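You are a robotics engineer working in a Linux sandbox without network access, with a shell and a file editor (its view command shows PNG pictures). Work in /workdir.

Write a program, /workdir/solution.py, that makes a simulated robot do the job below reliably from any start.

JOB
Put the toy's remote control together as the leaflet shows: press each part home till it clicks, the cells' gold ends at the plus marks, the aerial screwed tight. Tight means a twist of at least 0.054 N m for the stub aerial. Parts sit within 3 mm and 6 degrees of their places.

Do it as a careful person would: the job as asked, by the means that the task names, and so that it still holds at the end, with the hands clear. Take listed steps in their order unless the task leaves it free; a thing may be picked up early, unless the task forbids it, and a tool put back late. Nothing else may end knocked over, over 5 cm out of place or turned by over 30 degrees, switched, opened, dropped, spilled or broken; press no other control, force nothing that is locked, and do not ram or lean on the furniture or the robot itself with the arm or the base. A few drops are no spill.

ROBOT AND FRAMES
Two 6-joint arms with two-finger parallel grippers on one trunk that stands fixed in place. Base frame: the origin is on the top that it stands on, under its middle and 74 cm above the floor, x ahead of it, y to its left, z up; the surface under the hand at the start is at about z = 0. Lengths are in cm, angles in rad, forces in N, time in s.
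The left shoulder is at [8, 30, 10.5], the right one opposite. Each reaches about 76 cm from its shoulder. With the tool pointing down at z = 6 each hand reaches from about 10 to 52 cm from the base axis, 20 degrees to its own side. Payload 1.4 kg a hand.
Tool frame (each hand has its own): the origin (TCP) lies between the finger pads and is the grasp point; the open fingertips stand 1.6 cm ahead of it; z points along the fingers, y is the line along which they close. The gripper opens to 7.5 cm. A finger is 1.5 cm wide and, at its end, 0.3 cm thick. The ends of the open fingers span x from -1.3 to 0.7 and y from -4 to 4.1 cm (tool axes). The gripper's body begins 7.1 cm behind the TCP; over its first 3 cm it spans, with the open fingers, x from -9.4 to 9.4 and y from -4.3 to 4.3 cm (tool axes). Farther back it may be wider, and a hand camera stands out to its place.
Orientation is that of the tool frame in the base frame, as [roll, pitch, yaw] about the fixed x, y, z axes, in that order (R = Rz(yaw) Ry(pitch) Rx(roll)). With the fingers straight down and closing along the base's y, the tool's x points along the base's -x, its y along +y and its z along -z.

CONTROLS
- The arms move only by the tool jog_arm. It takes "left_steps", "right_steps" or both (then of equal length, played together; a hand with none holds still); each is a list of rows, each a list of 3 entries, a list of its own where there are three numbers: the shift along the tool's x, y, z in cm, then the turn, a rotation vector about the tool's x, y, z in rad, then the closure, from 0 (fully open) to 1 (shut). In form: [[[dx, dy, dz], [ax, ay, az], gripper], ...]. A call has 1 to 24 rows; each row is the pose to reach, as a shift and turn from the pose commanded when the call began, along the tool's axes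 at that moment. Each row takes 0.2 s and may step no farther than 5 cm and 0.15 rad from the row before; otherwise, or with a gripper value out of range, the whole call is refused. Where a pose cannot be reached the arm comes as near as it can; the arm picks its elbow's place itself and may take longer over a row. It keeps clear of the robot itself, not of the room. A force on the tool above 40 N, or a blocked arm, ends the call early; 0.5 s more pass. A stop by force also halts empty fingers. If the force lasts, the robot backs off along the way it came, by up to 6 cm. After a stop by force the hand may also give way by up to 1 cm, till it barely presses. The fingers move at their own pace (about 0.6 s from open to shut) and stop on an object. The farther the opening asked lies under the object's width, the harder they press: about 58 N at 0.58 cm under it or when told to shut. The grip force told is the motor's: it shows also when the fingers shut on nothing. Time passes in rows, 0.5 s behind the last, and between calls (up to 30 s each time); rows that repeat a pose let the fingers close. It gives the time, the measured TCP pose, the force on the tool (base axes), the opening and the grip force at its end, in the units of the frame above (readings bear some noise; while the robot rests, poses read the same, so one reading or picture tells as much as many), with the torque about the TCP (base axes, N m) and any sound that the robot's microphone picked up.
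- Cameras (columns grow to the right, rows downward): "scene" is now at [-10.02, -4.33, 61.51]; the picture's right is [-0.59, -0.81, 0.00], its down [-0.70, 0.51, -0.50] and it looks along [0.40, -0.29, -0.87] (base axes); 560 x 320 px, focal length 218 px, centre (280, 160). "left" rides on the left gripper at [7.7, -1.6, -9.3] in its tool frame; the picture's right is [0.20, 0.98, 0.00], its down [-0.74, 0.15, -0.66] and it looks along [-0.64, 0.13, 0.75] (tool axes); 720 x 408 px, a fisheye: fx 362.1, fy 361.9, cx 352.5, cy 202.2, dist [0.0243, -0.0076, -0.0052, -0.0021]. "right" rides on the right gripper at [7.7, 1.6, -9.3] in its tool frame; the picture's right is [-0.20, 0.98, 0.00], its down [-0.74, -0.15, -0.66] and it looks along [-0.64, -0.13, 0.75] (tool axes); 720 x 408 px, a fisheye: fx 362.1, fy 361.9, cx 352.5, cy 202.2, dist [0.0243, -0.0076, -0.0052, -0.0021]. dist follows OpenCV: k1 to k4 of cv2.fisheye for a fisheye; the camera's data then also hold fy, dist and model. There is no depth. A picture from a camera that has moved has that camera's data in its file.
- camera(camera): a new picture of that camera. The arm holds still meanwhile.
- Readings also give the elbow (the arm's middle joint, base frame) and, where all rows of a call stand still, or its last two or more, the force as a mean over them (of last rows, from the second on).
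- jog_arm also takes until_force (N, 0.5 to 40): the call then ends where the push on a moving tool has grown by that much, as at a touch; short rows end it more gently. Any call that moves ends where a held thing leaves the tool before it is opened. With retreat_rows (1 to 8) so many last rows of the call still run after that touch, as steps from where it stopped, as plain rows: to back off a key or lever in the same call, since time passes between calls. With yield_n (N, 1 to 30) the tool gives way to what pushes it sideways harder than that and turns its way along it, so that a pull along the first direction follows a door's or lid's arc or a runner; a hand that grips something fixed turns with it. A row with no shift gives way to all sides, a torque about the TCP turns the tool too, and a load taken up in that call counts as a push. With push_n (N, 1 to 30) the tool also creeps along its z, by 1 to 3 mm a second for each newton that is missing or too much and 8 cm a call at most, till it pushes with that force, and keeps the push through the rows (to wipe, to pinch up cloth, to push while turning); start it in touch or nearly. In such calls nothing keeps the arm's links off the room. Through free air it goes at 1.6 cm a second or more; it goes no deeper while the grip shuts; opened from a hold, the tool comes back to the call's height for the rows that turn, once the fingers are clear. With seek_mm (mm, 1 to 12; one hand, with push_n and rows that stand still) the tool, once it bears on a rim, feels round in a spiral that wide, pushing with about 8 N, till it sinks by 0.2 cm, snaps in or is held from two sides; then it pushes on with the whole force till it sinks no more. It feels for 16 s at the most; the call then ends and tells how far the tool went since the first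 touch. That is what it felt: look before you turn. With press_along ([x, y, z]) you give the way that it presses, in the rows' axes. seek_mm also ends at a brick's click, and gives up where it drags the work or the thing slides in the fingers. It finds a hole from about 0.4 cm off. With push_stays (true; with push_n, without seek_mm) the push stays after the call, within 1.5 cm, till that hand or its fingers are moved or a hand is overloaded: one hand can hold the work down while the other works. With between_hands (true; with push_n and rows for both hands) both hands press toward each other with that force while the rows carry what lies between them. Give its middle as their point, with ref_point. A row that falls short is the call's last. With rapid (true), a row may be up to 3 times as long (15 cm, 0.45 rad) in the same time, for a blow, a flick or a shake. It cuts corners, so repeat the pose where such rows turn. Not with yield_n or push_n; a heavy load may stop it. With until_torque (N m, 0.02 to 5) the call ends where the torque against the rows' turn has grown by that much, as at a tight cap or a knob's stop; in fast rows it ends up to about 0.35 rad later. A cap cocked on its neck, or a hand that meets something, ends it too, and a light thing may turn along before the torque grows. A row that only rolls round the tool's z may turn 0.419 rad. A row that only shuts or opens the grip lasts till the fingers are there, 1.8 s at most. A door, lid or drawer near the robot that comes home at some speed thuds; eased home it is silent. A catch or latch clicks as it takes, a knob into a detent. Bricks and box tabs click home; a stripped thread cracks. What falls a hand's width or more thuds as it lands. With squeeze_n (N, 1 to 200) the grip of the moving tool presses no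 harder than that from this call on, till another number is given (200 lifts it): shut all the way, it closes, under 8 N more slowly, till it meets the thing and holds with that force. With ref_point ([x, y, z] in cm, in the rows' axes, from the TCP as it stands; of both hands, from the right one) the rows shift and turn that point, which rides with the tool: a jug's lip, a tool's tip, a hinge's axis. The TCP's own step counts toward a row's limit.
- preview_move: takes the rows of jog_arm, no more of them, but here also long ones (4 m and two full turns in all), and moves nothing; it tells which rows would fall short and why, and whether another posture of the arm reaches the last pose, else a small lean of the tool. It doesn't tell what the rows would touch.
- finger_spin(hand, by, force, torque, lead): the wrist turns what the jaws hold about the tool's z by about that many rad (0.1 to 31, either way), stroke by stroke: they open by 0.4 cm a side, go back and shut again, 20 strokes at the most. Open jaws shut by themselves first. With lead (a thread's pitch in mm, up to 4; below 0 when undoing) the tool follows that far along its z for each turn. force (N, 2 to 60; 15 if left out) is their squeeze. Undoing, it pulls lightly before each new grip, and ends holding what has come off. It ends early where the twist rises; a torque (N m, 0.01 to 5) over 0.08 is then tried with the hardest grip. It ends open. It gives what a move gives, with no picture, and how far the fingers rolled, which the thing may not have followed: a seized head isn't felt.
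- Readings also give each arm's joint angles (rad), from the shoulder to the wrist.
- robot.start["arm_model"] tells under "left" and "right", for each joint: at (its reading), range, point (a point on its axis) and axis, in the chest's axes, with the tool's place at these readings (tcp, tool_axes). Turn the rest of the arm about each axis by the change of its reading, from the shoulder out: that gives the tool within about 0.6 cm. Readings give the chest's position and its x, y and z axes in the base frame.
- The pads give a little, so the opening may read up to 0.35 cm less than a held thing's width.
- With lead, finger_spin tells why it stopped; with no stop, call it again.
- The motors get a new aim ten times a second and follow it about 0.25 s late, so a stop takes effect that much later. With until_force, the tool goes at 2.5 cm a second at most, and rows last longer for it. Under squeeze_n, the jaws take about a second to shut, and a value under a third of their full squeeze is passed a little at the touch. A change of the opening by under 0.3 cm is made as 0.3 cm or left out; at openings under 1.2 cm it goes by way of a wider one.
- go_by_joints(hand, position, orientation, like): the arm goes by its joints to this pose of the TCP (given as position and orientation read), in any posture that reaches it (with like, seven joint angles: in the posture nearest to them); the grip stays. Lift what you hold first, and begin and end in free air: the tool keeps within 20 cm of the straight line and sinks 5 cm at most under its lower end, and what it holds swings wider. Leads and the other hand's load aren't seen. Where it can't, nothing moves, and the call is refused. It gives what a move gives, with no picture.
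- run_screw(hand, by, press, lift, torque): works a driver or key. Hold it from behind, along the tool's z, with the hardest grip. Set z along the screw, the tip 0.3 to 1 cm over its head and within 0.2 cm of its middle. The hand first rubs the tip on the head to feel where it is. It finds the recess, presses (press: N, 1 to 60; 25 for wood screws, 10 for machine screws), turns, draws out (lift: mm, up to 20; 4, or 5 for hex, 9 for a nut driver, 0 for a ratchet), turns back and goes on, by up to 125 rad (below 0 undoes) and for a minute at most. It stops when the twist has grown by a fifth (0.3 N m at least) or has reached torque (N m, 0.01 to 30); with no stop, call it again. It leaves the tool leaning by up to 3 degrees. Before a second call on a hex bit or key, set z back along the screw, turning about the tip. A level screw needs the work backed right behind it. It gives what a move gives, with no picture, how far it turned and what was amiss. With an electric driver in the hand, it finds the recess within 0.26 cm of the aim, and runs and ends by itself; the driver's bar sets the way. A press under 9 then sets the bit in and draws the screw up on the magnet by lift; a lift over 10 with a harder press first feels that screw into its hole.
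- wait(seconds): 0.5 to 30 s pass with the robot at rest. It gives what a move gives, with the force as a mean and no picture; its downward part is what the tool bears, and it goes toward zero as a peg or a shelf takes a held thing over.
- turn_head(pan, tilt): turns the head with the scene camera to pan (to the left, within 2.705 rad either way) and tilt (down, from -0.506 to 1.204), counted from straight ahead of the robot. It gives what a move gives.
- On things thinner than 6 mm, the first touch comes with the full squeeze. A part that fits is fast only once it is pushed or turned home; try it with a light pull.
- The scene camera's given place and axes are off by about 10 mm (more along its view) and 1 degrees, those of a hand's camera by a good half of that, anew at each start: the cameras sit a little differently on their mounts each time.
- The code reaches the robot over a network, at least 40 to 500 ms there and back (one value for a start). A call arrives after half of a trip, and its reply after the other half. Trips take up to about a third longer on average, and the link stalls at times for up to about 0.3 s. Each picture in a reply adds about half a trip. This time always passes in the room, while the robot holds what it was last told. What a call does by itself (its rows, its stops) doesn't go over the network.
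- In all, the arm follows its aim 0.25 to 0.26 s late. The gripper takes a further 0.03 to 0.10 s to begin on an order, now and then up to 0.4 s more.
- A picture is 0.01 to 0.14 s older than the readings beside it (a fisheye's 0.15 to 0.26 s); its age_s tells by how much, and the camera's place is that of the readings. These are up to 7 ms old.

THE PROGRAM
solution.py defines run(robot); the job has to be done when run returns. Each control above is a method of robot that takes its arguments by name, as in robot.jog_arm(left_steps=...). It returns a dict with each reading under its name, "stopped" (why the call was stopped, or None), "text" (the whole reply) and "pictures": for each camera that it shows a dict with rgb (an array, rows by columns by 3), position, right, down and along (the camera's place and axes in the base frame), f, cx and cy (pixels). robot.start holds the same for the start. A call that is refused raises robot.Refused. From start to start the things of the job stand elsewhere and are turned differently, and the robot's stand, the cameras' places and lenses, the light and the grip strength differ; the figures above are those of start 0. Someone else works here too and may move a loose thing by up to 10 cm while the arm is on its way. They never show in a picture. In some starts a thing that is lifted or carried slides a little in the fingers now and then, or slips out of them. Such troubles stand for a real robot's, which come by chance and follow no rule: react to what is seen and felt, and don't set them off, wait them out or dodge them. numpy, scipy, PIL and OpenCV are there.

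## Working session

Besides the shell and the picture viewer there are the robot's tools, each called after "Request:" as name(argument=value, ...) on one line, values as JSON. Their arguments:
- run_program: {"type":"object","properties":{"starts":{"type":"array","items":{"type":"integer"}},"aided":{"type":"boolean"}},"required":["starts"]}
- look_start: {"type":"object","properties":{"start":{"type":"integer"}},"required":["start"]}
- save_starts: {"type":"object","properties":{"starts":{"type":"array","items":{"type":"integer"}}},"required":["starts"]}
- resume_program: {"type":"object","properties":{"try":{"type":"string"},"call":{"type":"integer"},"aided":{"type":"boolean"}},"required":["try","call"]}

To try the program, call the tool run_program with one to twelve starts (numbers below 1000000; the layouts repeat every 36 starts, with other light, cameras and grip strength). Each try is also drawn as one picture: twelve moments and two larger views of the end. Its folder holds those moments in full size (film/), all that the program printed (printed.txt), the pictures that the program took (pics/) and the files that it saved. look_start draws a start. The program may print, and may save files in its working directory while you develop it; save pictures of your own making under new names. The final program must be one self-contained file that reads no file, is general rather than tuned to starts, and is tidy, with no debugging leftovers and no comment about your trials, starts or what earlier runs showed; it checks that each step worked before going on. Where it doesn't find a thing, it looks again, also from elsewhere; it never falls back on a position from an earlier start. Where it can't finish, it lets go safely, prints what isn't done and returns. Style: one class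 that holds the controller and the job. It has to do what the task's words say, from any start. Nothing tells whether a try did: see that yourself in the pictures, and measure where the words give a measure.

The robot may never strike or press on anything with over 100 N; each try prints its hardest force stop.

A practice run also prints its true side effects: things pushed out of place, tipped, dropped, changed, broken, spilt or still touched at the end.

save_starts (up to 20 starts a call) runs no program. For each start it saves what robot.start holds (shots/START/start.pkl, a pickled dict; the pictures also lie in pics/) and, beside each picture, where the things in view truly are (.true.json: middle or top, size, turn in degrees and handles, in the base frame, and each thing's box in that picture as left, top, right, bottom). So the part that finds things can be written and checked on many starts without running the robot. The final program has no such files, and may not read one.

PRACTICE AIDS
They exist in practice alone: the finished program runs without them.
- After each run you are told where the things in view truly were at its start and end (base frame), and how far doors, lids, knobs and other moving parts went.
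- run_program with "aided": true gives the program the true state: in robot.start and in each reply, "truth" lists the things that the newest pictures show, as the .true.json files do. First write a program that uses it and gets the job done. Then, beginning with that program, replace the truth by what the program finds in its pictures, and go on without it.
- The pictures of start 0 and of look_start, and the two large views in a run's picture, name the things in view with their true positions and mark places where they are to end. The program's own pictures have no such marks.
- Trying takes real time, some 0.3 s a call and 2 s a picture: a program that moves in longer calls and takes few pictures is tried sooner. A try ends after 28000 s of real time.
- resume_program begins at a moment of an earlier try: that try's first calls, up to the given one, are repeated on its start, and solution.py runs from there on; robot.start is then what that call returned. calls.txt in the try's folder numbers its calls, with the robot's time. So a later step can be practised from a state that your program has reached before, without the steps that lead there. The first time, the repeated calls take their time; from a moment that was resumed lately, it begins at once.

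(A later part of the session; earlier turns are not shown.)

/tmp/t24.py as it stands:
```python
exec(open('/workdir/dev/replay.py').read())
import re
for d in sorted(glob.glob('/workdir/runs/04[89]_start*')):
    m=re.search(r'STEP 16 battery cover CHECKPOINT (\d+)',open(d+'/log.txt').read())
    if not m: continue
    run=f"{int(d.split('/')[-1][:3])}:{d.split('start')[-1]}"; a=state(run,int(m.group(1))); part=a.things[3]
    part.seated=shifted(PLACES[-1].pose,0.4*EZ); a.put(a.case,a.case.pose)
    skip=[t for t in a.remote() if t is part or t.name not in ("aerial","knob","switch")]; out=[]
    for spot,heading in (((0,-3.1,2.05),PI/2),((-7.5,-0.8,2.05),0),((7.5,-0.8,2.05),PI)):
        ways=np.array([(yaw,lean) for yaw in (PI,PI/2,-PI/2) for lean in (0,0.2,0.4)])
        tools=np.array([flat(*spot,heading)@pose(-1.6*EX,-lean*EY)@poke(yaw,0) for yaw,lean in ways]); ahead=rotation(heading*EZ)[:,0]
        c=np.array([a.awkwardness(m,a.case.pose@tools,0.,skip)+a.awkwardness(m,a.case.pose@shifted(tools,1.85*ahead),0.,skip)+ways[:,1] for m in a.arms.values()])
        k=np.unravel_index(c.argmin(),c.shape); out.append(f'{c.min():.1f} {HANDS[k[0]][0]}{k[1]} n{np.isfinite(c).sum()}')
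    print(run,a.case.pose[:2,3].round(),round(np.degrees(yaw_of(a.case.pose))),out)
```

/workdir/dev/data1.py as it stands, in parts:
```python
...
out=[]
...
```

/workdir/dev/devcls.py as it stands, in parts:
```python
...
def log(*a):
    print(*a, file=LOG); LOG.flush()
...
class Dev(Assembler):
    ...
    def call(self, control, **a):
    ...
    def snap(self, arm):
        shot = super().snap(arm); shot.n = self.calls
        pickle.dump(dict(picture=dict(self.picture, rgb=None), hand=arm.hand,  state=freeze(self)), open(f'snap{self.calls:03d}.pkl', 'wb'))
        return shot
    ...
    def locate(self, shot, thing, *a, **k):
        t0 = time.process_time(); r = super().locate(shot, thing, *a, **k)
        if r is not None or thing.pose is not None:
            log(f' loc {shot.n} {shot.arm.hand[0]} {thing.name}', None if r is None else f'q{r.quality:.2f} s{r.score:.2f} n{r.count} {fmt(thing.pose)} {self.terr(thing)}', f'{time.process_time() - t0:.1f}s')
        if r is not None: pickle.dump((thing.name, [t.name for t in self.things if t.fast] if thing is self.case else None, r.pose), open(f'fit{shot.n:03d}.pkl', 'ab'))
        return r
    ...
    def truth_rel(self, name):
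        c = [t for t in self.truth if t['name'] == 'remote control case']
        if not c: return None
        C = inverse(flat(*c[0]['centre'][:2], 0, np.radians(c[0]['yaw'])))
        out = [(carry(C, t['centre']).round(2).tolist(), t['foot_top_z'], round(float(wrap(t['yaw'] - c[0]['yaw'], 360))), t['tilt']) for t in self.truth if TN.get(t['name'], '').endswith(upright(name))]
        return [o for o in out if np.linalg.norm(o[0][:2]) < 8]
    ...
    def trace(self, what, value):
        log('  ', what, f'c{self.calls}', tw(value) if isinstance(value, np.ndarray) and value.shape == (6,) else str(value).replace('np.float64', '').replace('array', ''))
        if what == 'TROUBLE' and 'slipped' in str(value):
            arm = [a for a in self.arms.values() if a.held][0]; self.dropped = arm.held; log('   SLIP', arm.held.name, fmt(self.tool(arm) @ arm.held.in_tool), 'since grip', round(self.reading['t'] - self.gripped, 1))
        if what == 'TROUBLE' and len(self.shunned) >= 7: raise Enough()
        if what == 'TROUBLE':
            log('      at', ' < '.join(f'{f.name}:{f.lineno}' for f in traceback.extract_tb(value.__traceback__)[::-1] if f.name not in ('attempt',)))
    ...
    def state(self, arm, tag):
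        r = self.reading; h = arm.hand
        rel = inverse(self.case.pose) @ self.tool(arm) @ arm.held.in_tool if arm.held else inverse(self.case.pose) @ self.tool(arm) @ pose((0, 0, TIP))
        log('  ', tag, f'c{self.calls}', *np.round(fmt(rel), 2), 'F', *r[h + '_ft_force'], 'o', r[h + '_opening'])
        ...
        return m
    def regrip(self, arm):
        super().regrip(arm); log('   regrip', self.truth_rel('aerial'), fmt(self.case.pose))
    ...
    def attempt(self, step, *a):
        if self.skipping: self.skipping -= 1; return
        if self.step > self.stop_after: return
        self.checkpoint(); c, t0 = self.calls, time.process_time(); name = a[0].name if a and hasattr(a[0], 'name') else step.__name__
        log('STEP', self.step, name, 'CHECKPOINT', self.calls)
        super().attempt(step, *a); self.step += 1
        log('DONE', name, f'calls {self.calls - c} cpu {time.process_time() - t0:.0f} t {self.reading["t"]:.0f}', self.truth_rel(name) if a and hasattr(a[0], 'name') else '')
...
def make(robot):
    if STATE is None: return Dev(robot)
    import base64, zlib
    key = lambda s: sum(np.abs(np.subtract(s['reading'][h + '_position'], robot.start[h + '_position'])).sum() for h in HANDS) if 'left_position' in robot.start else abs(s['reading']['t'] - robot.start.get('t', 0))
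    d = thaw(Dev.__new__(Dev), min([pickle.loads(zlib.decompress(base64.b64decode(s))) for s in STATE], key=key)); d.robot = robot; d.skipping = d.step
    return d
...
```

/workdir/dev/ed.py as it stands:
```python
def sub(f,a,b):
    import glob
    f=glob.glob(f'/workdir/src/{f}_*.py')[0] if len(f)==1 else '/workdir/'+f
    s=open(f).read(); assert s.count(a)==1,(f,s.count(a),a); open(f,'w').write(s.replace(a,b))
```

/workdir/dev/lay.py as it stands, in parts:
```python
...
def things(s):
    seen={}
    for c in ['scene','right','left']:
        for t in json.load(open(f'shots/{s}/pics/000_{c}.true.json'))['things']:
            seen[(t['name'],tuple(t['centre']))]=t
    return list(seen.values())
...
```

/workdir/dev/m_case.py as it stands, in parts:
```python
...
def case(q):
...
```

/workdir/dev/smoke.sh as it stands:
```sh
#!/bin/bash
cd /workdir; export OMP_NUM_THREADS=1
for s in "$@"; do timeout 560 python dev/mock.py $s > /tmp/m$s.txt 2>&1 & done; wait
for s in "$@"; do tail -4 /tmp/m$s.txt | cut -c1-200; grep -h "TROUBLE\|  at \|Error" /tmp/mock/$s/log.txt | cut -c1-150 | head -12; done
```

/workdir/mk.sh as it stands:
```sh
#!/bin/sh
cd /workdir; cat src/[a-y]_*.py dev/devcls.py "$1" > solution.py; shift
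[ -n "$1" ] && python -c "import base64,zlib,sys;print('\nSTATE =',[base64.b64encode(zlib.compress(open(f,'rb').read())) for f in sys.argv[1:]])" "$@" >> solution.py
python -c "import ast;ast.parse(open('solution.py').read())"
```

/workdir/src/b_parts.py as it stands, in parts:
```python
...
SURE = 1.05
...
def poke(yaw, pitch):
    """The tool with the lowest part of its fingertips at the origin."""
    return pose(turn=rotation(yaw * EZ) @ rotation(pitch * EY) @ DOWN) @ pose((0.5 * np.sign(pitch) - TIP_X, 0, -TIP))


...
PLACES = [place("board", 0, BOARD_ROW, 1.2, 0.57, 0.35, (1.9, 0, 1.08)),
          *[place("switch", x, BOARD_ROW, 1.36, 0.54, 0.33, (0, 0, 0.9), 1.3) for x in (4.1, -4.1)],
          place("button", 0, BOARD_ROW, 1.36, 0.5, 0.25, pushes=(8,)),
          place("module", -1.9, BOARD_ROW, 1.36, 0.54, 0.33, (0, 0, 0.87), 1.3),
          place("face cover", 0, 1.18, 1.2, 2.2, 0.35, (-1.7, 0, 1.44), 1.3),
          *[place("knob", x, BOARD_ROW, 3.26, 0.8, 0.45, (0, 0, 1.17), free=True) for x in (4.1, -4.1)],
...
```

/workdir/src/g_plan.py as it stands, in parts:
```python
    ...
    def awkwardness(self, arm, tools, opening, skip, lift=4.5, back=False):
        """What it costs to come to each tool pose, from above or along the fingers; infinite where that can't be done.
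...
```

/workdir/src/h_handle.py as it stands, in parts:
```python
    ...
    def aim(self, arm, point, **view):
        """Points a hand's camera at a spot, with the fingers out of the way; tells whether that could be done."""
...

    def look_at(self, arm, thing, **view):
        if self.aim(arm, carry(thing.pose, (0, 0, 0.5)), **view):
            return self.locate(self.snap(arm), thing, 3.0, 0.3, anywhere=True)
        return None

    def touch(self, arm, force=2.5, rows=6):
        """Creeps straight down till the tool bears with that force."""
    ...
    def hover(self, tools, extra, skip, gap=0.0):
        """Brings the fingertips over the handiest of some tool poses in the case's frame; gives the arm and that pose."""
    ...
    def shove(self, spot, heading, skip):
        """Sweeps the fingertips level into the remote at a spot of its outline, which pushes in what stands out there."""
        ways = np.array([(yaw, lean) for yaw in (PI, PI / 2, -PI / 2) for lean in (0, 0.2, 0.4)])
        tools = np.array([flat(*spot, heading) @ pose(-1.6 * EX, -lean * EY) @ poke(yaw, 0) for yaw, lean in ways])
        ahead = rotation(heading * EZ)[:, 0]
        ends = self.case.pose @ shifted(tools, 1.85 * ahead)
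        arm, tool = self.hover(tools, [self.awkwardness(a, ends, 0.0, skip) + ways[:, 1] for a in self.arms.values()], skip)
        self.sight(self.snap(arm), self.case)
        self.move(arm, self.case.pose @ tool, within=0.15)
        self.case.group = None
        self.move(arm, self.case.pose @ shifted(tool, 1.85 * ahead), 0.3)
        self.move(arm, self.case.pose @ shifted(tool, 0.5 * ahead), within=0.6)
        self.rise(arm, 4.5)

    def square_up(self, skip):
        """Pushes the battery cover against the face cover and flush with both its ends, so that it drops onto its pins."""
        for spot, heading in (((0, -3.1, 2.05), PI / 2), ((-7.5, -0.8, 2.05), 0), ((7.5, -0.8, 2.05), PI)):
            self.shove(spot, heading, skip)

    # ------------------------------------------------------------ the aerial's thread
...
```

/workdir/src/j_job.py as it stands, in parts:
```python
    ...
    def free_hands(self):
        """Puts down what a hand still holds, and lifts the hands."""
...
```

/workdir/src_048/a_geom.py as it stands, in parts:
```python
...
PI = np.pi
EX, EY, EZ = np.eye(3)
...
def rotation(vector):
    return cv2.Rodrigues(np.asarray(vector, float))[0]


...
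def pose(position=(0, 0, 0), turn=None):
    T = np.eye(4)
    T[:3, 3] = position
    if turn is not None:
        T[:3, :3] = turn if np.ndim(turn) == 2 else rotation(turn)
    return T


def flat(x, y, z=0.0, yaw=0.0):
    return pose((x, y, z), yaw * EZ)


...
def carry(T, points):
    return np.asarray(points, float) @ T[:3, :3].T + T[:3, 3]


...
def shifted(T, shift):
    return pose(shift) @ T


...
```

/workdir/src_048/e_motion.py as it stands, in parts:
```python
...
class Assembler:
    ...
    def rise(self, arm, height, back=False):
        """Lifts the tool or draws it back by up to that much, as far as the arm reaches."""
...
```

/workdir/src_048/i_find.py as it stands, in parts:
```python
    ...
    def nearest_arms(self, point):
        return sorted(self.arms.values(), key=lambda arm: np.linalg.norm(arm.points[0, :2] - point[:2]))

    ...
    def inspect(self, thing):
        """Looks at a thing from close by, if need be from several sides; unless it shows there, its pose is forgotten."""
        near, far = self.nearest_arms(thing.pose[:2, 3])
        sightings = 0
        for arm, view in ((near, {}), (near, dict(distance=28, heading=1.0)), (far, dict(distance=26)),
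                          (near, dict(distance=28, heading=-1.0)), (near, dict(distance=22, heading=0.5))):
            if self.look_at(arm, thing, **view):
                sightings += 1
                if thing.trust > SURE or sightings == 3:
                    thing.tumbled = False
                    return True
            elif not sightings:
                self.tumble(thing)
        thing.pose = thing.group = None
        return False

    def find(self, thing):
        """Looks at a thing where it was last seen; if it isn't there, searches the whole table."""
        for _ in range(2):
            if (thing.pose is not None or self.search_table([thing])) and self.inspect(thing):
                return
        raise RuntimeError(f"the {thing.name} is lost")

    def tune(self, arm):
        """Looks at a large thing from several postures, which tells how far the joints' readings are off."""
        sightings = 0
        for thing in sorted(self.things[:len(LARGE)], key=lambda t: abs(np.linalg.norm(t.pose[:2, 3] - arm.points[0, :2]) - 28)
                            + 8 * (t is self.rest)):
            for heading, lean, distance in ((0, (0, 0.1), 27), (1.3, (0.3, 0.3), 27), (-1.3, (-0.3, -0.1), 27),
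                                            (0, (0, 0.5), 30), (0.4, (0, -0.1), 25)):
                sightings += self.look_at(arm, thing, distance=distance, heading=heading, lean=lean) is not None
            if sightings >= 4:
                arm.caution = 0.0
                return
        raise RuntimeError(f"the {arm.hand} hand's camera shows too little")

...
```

```bash
cd /workdir; export OMP_NUM_THREADS=1; python - <<'EOF'
s=open('/tmp/t24.py').read()
s=s.replace("ways=np.array([(yaw,lean) for yaw in (PI,PI/2,-PI/2) for lean in (0,0.2,0.4)])","ways=np.array([(yaw,lean,side) for yaw in (PI,PI/2,-PI/2) for lean in (0,0.2,0.4,0.6) for side in (0,0.25,-0.25,0.5,-0.5)])")
s=s.replace("@poke(yaw,0) for yaw,lean in ways","@pose(turn=side*EX)@poke(yaw,0) for yaw,lean,side in ways").replace("+ways[:,1]","+abs(ways[:,1:]).sum(1)").replace("{k[1]} n","{ways[k[1]].round(1)} n")
open('/tmp/t24.py','w').write(s)
EOF
python /tmp/t24.py; sed -n '/^def hand_balls/,/^def /p' src/d_arm.py
```

```text
48:144 [16. -7.] 19 ['0.4 r[-1.6  0.4  0. ] n31', '0.2 r[3.1 0.  0.2] n10', '0.5 r[ 1.6  0.  -0.5] n21']
48:145 [26. -1.] 23 ['0.2 r[3.1 0.2 0. ] n39', '0.0 r[1.6 0.  0. ] n35', '0.5 r[ 1.6  0.  -0.5] n5']
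48:146 [20.  1.] -10 ['0.0 l[3.1 0.  0. ] n45', '0.0 r[1.6 0.  0. ] n11', '1.0 r[ 3.1  0.2 -0.5] n4']
48:147 [21. -5.] 15 ['0.3 l[ 1.6  0.  -0.2] n33', '0.0 r[1.6 0.  0. ] n20', '0.5 r[ 1.6  0.  -0.5] n13']
48:148 [23. -2.] 109 ['0.0 l[3.1 0.  0. ] n41', '0.0 r[-1.6  0.   0. ] n38', '0.5 l[ 1.6  0.  -0.5] n12']
48:149 [15. 16.] -10 ['0.0 l[3.1 0.  0. ] n48', '2.7 l[3.1 0.6 0.2] n7', '0.9 r[ 3.1  0.4 -0.5] n17']
48:150 [20.  2.] -104 ['0.0 r[1.6 0.  0. ] n21', '0.0 l[1.6 0.  0. ] n36', '1.5 r[1.6 0.6 0. ] n10']
48:151 [ 18. -10.] -7 ['0.0 r[1.6 0.  0. ] n33', '0.1 r[1.6 0.  0. ] n14', '0.9 r[ 3.1  0.4 -0.5] n12']
48:152 [24.  1.] -5 ['0.0 l[3.1 0.  0. ] n43', '0.0 l[-1.6  0.   0. ] n31', '0.9 r[ 3.1  0.2 -0.5] n7']
48:153 [20.  1.] -9 ['0.0 r[1.6 0.  0. ] n31', '0.0 r[1.6 0.  0. ] n8', '0.9 r[ 3.1  0.4 -0.5] n11']
48:154 [20.  0.] -7 ['0.0 r[1.6 0.  0. ] n36', '0.0 r[1.6 0.  0. ] n11', '0.9 r[ 3.1  0.4 -0.5] n8']
48:155 [22.  6.] -5 ['0.0 l[3.1 0.  0. ] n54', '0.0 l[-1.6  0.   0. ] n24', '0.9 r[ 3.1  0.4 -0.5] n8']
49:156 [23. -3.] -154 ['0.0 r[3.1 0.  0. ] n49', '0.0 l[3.1 0.  0. ] n30', '1.1 r[ 1.6  0.  -0.2] n2']
49:157 [ 16. -12.] -5 ['0.4 r[-1.6  0.4  0. ] n14', '2.5 r[3.1 0.6 0.2] n1', '0.8 r[ 1.6  0.2 -0.5] n15']
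49:158 [20.  5.] -11 ['0.0 l[3.1 0.  0. ] n48', '0.0 r[1.6 0.  0. ] n16', '0.9 r[ 3.1  0.4 -0.5] n10']
49:159 [21.  3.] -12 ['0.0 l[3.1 0.  0. ] n45', '0.0 r[1.6 0.  0. ] n14', '0.9 r[ 3.1  0.4 -0.5] n8']
49:160 [15.  1.] 46 ['0.0 r[3.1 0.  0. ] n48', '0.3 r[-1.6  0.   0.2] n12', '0.5 r[ 1.6  0.  -0.5] n21']
49:161 [24.  5.] 140 ['0.0 l[3.1 0.  0. ] n36', '0.0 l[1.6 0.  0. ] n34', '0.5 l[ 1.6  0.  -0.5] n13']
49:162 [24. -3.] -155 ['0.0 r[3.1 0.  0. ] n51', '0.0 l[3.1 0.  0. ] n35', '1.2 r[ 1.6  0.  -0.2] n7']
49:163 [22.  0.] -14 ['0.0 l[3.1 0.  0. ] n46', '0.0 l[-1.6  0.   0. ] n18', '0.9 r[ 3.1  0.4 -0.5] n9']
49:167 [19. -6.] 0 ['0.3 r[ 1.6  0.  -0.2] n33', '0.0 r[1.6 0.  0. ] n12', '0.9 r[ 3.1  0.4 -0.5] n12']
def hand_balls(hand, opening):
    """Balls (centre and radius, in the tool's frame) around the gripper and its camera, and along the fingers."""
    side = 1 if hand == "right" else -1
    body = [(-4.4, 0, -13, 3.8), (7.9, 1.6 * side, -9.6, 2.0), (4.6, side, -11, 1.5), (1.5, 0.5 * side, -11.5, 1.8)]
    body += [(x, y, -9, 2.6) for x in (-7, -4.2, -1.4) for y in (-2.4, 2.4)]
    fingers = []
    for y in (1, -1):
        body += [(x, y * (opening / 2 + 1.3), -5.8, 1.6) for x in (-5.6, -3.2, -0.6)]
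        for z, radius in ((1.45, 0.15), (1.0, 0.2), (0.4, 0.25), (-0.3, 0.3), (-1.2, 0.4), (-2.3, 0.6), (-3.7, 0.9)):
            far = -0.4 - 0.9 * (TIP - z)
            fingers += [(x, y * (opening / 2 + radius), z, radius) for x in np.linspace(far + radius, 0.72 - radius, 4)]
    return np.array(body), np.array(fingers)


def arm_balls(arm, joints):
```

```bash
cd /workdir; export OMP_NUM_THREADS=1; python - <<'EOF'
exec(open('dev/ed.py').read())
sub('h','''        ways = np.array([(yaw, lean) for yaw in (PI, PI / 2, -PI / 2) for lean in (0, 0.2, 0.4)])
        tools = np.array([flat(*spot, heading) @ pose(-1.6 * EX, -lean * EY) @ poke(yaw, 0) for yaw, lean in ways])
        ahead = rotation(heading * EZ)[:, 0]
        ends = self.case.pose @ shifted(tools, 1.85 * ahead)
        arm, tool = self.hover(tools, [self.awkwardness(a, ends, 0.0, skip) + ways[:, 1] for a in self.arms.values()], skip)
''','''        ways = np.array([(yaw, back, side) for yaw in (PI, PI / 2, -PI / 2) for back in (0, 0.2, 0.4, 0.6)
                         for side in (0, 0.25, -0.25, 0.5, -0.5)])
        tools = np.array([flat(*spot, heading) @ pose(-1.6 * EX, -back * EY) @ pose(turn=side * EX) @ poke(yaw, 0)
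                          for yaw, back, side in ways])
        ahead = rotation(heading * EZ)[:, 0]
        ends = [self.awkwardness(arm, self.case.pose @ shifted(tools, 1.85 * ahead), 0.0, skip) for arm in self.arms.values()]
        arm, tool = self.hover(tools, ends + abs(ways[:, 1:]).sum(1), skip)
''')
sub('dev/devcls.py','''    def regrip(self''','''    def shove(self, *a):
        super().shove(*a); self.call('camera', camera=self.busy.hand); log('   shoved', f'c{self.calls}', self.busy.hand, self.truth_rel('battery cover'))
    def regrip(self''')
EOF
cat > dev/x_rub.py <<'EOF'
def run(robot):
    d = make(robot); d.reading = robot.start; arm = d.busy; d.state(arm, 'start'); d.skipping = 0
    d.rise(arm, 4.5); d.things[3].pushes = 1; d.find(d.case)
    try: d.attempt(d.fit_part, PLACES[-1])
    except Enough: pass
    d.free_hands(); log('END')
EOF
./mk.sh dev/x_rub.py /tmp/s0.pkl /tmp/s1.pkl /tmp/s2.pkl
```

```text
(no output)
```

Request:
resume_program(try="049_start162", call=940, aided=true)

```text
start 162: the program ran to its end; ended at 1668 s after 62 calls; force stops 0; side effects: none; picture: runs/056_start162/film.png
truly, at the start (base frame, cm): remote control case middle [33.5, -24.6, 1.7], turned 157.0 degrees; battery cell middle [43.2, 7.7, 0.7], turned -108.0 degrees; battery cell middle [46.7, -3.3, 0.7], turned 102.0 degrees; circuit board middle [21.5, 14.7, 2.0], turned -69.0 degrees; lever switch middle [13.8, -13.8, 1.0], turned -92.0 degrees; lever switch middle [30.2, -54.6, 1.0], turned -8.0 degrees; radio module middle [14.7, -49.3, 0.5], turned -92.0 degrees; face cover middle [29.2, -39.2, 0.7], turned -125.0 degrees; lever knob middle [30.1, -8.4, 0.6], turned 108.0 degrees; lever knob middle [29.7, -49.7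, 0.6], turned 33.0 degrees; stub aerial middle [18.1, 6.1, 4.2], turned -69.0 degrees; battery cover middle [39.4, -8.2, 0.6], turned -88.0 degrees; remote control leaflet middle [59.4, -10.2, 13.3], turned -90.0 degrees; parts rest middle [18.9, 12.6, 0.8], turned -69.0 degrees; core pin holder middle [31.0, 61.5, 1.0], turned -90.0 degrees
truly, at the end (base frame, cm): remote control case middle [24.7, -4.0, 1.7], turned -156.0 degrees; horn button middle [25.1, -5.0, 2.2], turned 119.0 degrees; lever switch middle [21.4, -6.7, 2.7], turned -156.0 degrees; lever switch middle [28.9, -3.3, 2.7], turned -155.0 degrees; face cover middle [25.2, -5.1, 1.9], turned -156.0 degrees; lever knob middle [21.4, -6.7, 3.9], turned -47.0 degrees; lever knob middle [28.9, -3.3, 3.9], turned 124.0 degrees; stub aerial middle [19.0, -7.8, 6.3], turned -72.0 degrees; battery cover middle [23.9, -2.2, 1.8], turned -156.0 degrees; parts rest middle [18.9, 12.6, 0.8], turned -69.0 degrees; remote control leaflet middle [59.4, -10.2, 13.3], turned -90.0 degrees; core pin holder middle [31.0, 61.5, 1.0], turned -90.0 degrees
```

Request:
resume_program(try="049_start161", call=1138, aided=true)

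```text
start 161: the program ran to its end; ended at 2035 s after 62 calls; force stops 0; side effects: none; picture: runs/057_start161/film.png
truly, at the start (base frame, cm): remote control case middle [24.6, 6.8, 1.7], turned 153.0 degrees; horn button middle [18.9, -6.3, 0.9], turned 147.0 degrees; battery cell middle [20.3, 21.2, 0.7], turned 61.0 degrees; battery cell middle [23.6, 29.2, 0.7], turned -92.0 degrees; circuit board middle [38.9, 23.8, 2.0], turned -124.0 degrees; lever switch middle [9.4, 0.9, 1.0], turned -127.0 degrees; lever switch middle [37.4, -7.8, 1.0], turned -53.0 degrees; radio module middle [-3.0, -18.6, 0.5], turned -91.0 degrees; face cover middle [22.9, -26.4, 0.7], turned -139.0 degrees; lever knob middle [41.9, 0.0, 0.6], turned 156.0 degrees; lever knob middle [32.2, -6.0, 0.6], turned 45.0 degrees; stub aerial middle [30.0, 21.6, 4.2], turned -124.0 degrees; battery cover middle [6.7, -12.5, 0.6], turned 136.0 degrees; parts rest middle [35.7, 24.7, 0.8], turned -124.0 degrees; remote control leaflet middle [56.9, 6.2, 13.3], turned -89.0 degrees
truly, at the end (base frame, cm): remote control case middle [23.7, 3.8, 1.7], turned 139.0 degrees; horn button middle [23.0, 3.0, 2.2], turned -101.0 degrees; lever switch middle [26.0, 0.2, 2.7], turned -41.0 degrees; face cover middle [22.9, 2.9, 1.9], turned 139.0 degrees; lever knob middle [26.0, 0.2, 3.9], turned -37.0 degrees; lever knob middle [19.9, 5.6, 3.9], turned -148.0 degrees; stub aerial middle [17.8, 7.4, 6.3], turned 79.0 degrees; battery cover middle [25.0, 5.2, 1.8], turned -41.0 degrees; parts rest middle [35.7, 24.7, 0.8], turned -124.0 degrees; remote control leaflet middle [56.9, 6.2, 13.3], turned -89.0 degrees
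```

Request:
resume_program(try="049_start157", call=993, aided=true)

```text
start 157: the program ran to its end; ended at 2058 s after 215 calls; force stops 0; side effects: none; picture: runs/058_start157/film.png
truly, at the start (base frame, cm): remote control case middle [32.2, 17.7, 1.7], turned -52.0 degrees; horn button middle [22.0, 7.4, 0.9], turned 101.0 degrees; battery cell middle [16.1, 47.7, 0.7], turned -162.0 degrees; battery cell middle [29.9, 40.5, 1.3], turned -31.0 degrees; circuit board middle [36.3, 42.4, 2.0], turned -98.0 degrees; lever switch middle [18.4, -26.9, 1.0], turned 94.0 degrees; lever switch middle [12.2, 3.6, 1.0], turned -68.0 degrees; radio module middle [32.1, -20.7, 0.5], turned 26.0 degrees; face cover middle [27.4, -1.1, 0.7], turned 3.0 degrees; lever knob middle [43.9, -2.8, 0.6], turned 143.0 degrees; lever knob middle [38.8, 5.7, 0.6], turned 92.0 degrees; stub aerial middle [29.2, 36.5, 4.2], turned -98.0 degrees; battery cover middle [10.7, 14.5, 0.6], turned 156.0 degrees; parts rest middle [33.0, 41.8, 0.8], turned -98.0 degrees; remote control leaflet middle [59.7, 27.1, 13.3], turned -90.0 degrees
truly, at the end (base frame, cm): remote control case middle [15.8, -9.9, 1.7], turned -3.0 degrees; horn button middle [15.8, -8.8, 2.2], turned -83.0 degrees; face cover middle [15.8, -8.7, 1.9], turned -3.0 degrees; lever knob middle [19.9, -9.0, 3.9], turned 139.0 degrees; lever knob middle [11.7, -8.6, 3.9], turned -129.0 degrees; stub aerial middle [22.6, -9.1, 6.3], turned 12.0 degrees; battery cover middle [16.6, -11.9, 2.2], turned -3.0 degrees; parts rest middle [33.0, 41.9, 0.8], turned -98.0 degrees; remote control leaflet middle [59.7, 27.1, 13.3], turned -90.0 degrees
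```

```bash
cd /workdir; for d in runs/05[6-8]*; do echo == $d; grep -v "loc\|bias\|press\|tips" $d/log.txt | cut -c1-150 | head -30; done
```

```text
== runs/056_start162
   start c939 -0.25 -1.96 3.03 179.98 0.09 -0.03 F 0.2 0.5 4.3 o 0.0
STEP 16 battery cover CHECKPOINT 944
   shoved c957 right [([0.01, -1.88, 2.0], [1.3, 2.6], 0, 0)]
   shoved c973 left [([0.04, -1.88, 2.0], [1.3, 2.6], 0, 0)]
   shoved c987 right [([-0.0, -1.97, 2.0], [1.3, 2.6], 0, 0)]
   touch c994 -0.24 -1.88 2.52 179.69 -0.18 -0.49 F 0.1 1.7 4.1 o 0.0
   !! c997 None ['heard: snap']
DONE battery cover calls 56 cpu 5 t 1667 [([-0.0, -1.97, 2.0], [1.3, 2.6], 0, 0)]
END
== runs/057_start161
   start c1137 -0.14 -1.86 2.99 179.89 -0.27 -0.16 F -0.6 0.2 3.7 o 0.0
STEP 16 battery cover CHECKPOINT 1142
   shoved c1155 left [([0.29, -1.86, 2.4], [1.8, 3.0], -180, 0)]
   shoved c1171 left [([0.22, -1.93, 2.4], [1.8, 3.0], -180, 0)]
   shoved c1183 left [([-0.06, -1.91, 2.0], [1.3, 2.6], -180, 0)]
   touch c1192 -0.13 -2.06 2.51 -179.94 0.47 -0.05 F 0.1 0.5 3.3 o 0.0
   !! c1195 None ['heard: snap']
DONE battery cover calls 56 cpu 6 t 2033 [([-0.06, -1.91, 2.0], [1.3, 2.6], -180, 0)]
END
== runs/058_start157
   start c992 -0.09 -1.93 3.09 179.86 -0.34 0.28 F -1.0 -0.1 4.0 o 0.0
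STEP 16 battery cover CHECKPOINT 997
   shoved c1010 right [([0.9, -1.86, 2.2], [1.2, 3.2], 0, 3)]
   TROUBLE c1015 the case is not where it was
      at sight:1651 < hover:1875 < shove:1904 < shove:2462 < square_up:1915 < fasten:2246 < fit_part:2297
   shoved c1035 right [([0.97, -1.87, 2.2], [1.2, 3.2], 0, 3)]
   TROUBLE c1039 the case is not where it was
      at sight:1651 < hover:1875 < shove:1904 < shove:2462 < square_up:1915 < fasten:2246 < fit_part:2297
   shoved c1056 right [([0.87, -1.87, 2.2], [1.2, 3.2], 0, 3)]
   TROUBLE c1060 the case is not where it was
      at sight:1651 < hover:1875 < shove:1904 < shove:2462 < square_up:1915 < fasten:2246 < fit_part:2297
   shoved c1078 right [([0.97, -1.87, 2.2], [1.2, 3.2], 1, 3)]
   TROUBLE c1082 the case is not where it was
      at sight:1651 < hover:1875 < shove:1904 < shove:2462 < square_up:1915 < fasten:2246 < fit_part:2297
   shoved c1099 right [([0.97, -1.87, 2.2], [1.2, 3.2], 1, 3)]
   TROUBLE c1103 the case is not where it was
      at sight:1651 < hover:1875 < shove:1904 < shove:2462 < square_up:1915 < fasten:2246 < fit_part:2297
   shoved c1120 right [([0.93, -1.88, 2.2], [1.2, 3.2], 0, 3)]
   !! c1127 None ["right hand out of reach, approached as far as the arm can: row 2 (row 2: the arm would meet the robot's body; short by 1.1 cm and 0
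   !! c1131 None ["right hand out of reach, approached as far as the arm can: row 2 (row 2: the arm would meet the robot's body; short by 0.7 cm and 0
   shoved c1134 right [([1.0, -1.9, 2.2], [1.2, 3.2], 0, 3)]
   shoved c1147 right [([0.92, -2.25, 2.2], [1.2, 3.3], 4, 6)]
   touch c1158 -0.16 -1.87 2.91 -179.74 -0.04 -30.23 F 0.7 0.4 2.9 o 0.0
   TROUBLE c1167 the battery cover does not sit home
      at fasten:2255 < fit_part:2297
   shoved c1184 right [([0.87, -1.87, 2.2], [1.2, 3.2], 0, 3)]
   TROUBLE c1188 the right arm finds no way
      at go:1112 < travel:1132 < hover:1874 < shove:1904 < shove:2462 < square_up:1915 < fasten:2246 < fit_part:2297
   shoved c1203 right [([0.9, -1.96, 2.2], [1.2, 3.2], 0, 3)]
   TROUBLE c1207 the right arm finds no way
```

```bash
cd /workdir; export OMP_NUM_THREADS=1; python - <<'EOF'
exec(open('dev/ed.py').read())
sub('h','''        """Pushes the battery cover against the face cover and flush with both its ends, so that it drops onto its pins."""
        for spot, heading in (((0, -3.1, 2.05), PI / 2), ((-7.5, -0.8, 2.05), 0), ((7.5, -0.8, 2.05), PI)):
            self.shove(spot, heading, skip)
''','''        """Pushes the battery cover flush with the face cover's ends and against its side, so that it drops onto its pins.

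        A side that no hand gets to is left out.
        """
        for spot, heading in (((7.5, -0.8, 2.05), PI), ((-7.5, -0.8, 2.05), 0), ((0, -3.1, 2.05), PI / 2)):
            try:
                self.shove(spot, heading, skip)
            except RuntimeError as trouble:
                self.trace("left out", trouble)
                self.free_hands()
''')
sub('i','''        """Looks at a thing from close by, if need be from several sides; unless it shows there, its pose is forgotten."""
        near, far = self.nearest_arms(thing.pose[:2, 3])
        sightings = 0
''','''        """Looks at a thing from close by, if need be from several sides; unless it shows there, its pose is forgotten.

        Where no camera gets near, a good earlier sighting will do for the first try.
        """
        near, far = self.nearest_arms(thing.pose[:2, 3])
        sightings, believed = 0, thing.trust > SURE and not self.shunned
''')
sub('i','''            if self.look_at(arm, thing, **view):
                sightings += 1
''','''            if not self.aim(arm, carry(thing.pose, (0, 0, 0.5)), **view):
                continue
            believed = False
            if self.locate(self.snap(arm), thing, 3.0, 0.3, anywhere=True):
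                sightings += 1
''')
sub('i','''        thing.pose = thing.group = None
        return False
''','''        if not believed:
            thing.pose = thing.group = None
        return believed
''')
sub('i','''                sightings += self.look_at(arm, thing, distance=distance, heading=heading, lean=lean) is not None
''','''                if self.aim(arm, carry(thing.pose, (0, 0, 0.5)), distance=distance, heading=heading, lean=lean):
                    sightings += self.locate(self.snap(arm), thing, 3.0, 0.3, anywhere=True) is not None
''')
sub('h','''    def look_at(self, arm, thing, **view):
        if self.aim(arm, carry(thing.pose, (0, 0, 0.5)), **view):
            return self.locate(self.snap(arm), thing, 3.0, 0.3, anywhere=True)
        return None

''','')
EOF
grep -n look_at src/*.py dev/mock.py dev/devcls.py; ./mk.sh dev/x_rub.py /tmp/s0.pkl /tmp/s1.pkl /tmp/s2.pkl
```

```text
(no output)
```

Request:
resume_program(try="049_start157", call=993, aided=true)

```text
start 157: the program ran to its end; ended at 1671 s after 56 calls; force stops 0; side effects: none; picture: runs/059_start157/film.png
truly, at the start (base frame, cm): remote control case middle [32.2, 17.7, 1.7], turned -52.0 degrees; horn button middle [22.0, 7.4, 0.9], turned 101.0 degrees; battery cell middle [16.1, 47.7, 0.7], turned -162.0 degrees; battery cell middle [29.9, 40.5, 1.3], turned -31.0 degrees; circuit board middle [36.3, 42.4, 2.0], turned -98.0 degrees; lever switch middle [18.4, -26.9, 1.0], turned 94.0 degrees; lever switch middle [12.2, 3.6, 1.0], turned -68.0 degrees; radio module middle [32.1, -20.7, 0.5], turned 26.0 degrees; face cover middle [27.4, -1.1, 0.7], turned 3.0 degrees; lever knob middle [43.9, -2.8, 0.6], turned 143.0 degrees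; lever knob middle [38.8, 5.7, 0.6], turned 92.0 degrees; stub aerial middle [29.2, 36.5, 4.2], turned -98.0 degrees; battery cover middle [10.7, 14.5, 0.6], turned 156.0 degrees; parts rest middle [33.0, 41.8, 0.8], turned -98.0 degrees; remote control leaflet middle [59.7, 27.1, 13.3], turned -90.0 degrees
truly, at the end (base frame, cm): remote control case middle [16.2, -10.9, 1.7], turned -2.0 degrees; horn button middle [16.3, -9.7, 2.2], turned -82.0 degrees; lever switch middle [12.2, -9.6, 2.7], turned 89.0 degrees; face cover middle [16.3, -9.7, 1.9], turned -2.0 degrees; lever knob middle [20.4, -9.9, 3.9], turned 140.0 degrees; lever knob middle [12.2, -9.6, 3.9], turned -128.0 degrees; stub aerial middle [23.1, -9.9, 6.3], turned 13.0 degrees; battery cover middle [16.1, -12.8, 1.8], turned -2.0 degrees; parts rest middle [33.0, 41.9, 0.8], turned -98.0 degrees; remote control leaflet middle [59.7, 27.1, 13.3], turned -90.0 degrees
```

```bash
cd /workdir; for d in runs/059*; do echo == $d; grep -v "loc\|bias\|press\|tips" $d/log.txt | cut -c1-150 | head -30; done; ./mk.sh dev/none.py; dev/smoke.sh 3 2>&1 | tail -8 | cut -c1-200
```

```text
== runs/059_start157
   start c992 -0.09 -1.93 3.09 179.86 -0.34 0.28 F -1.0 -0.1 4.0 o 0.0
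STEP 16 battery cover CHECKPOINT 997
   shoved c1014 right [([-0.0, -1.9, 2.0], [1.3, 2.6], 0, 0)]
   left out c1018 the right arm finds no way
   shoved c1034 right [([0.07, -1.9, 2.0], [1.3, 2.6], 0, 0)]
   touch c1042 -0.15 -1.93 2.52 179.72 0.15 0.27 F -0.6 0.0 3.7 o 0.0
   !! c1044 None ['heard: snap']
DONE battery cover calls 50 cpu 48 t 1669 [([0.07, -1.9, 2.0], [1.3, 2.6], 0, 0)]
END
mock 3 done in 194 s; robot time 861
   TROUBLE c229 the lying switch has been moved
      at pick:1662 < fetch:1582 < stand_up:2210 < bring:2223 < fit_part:2303
   TROUBLE c567 the aerial does not go onto its pins
      at insert:1834 < bring:2228 < fit_part:2303
```

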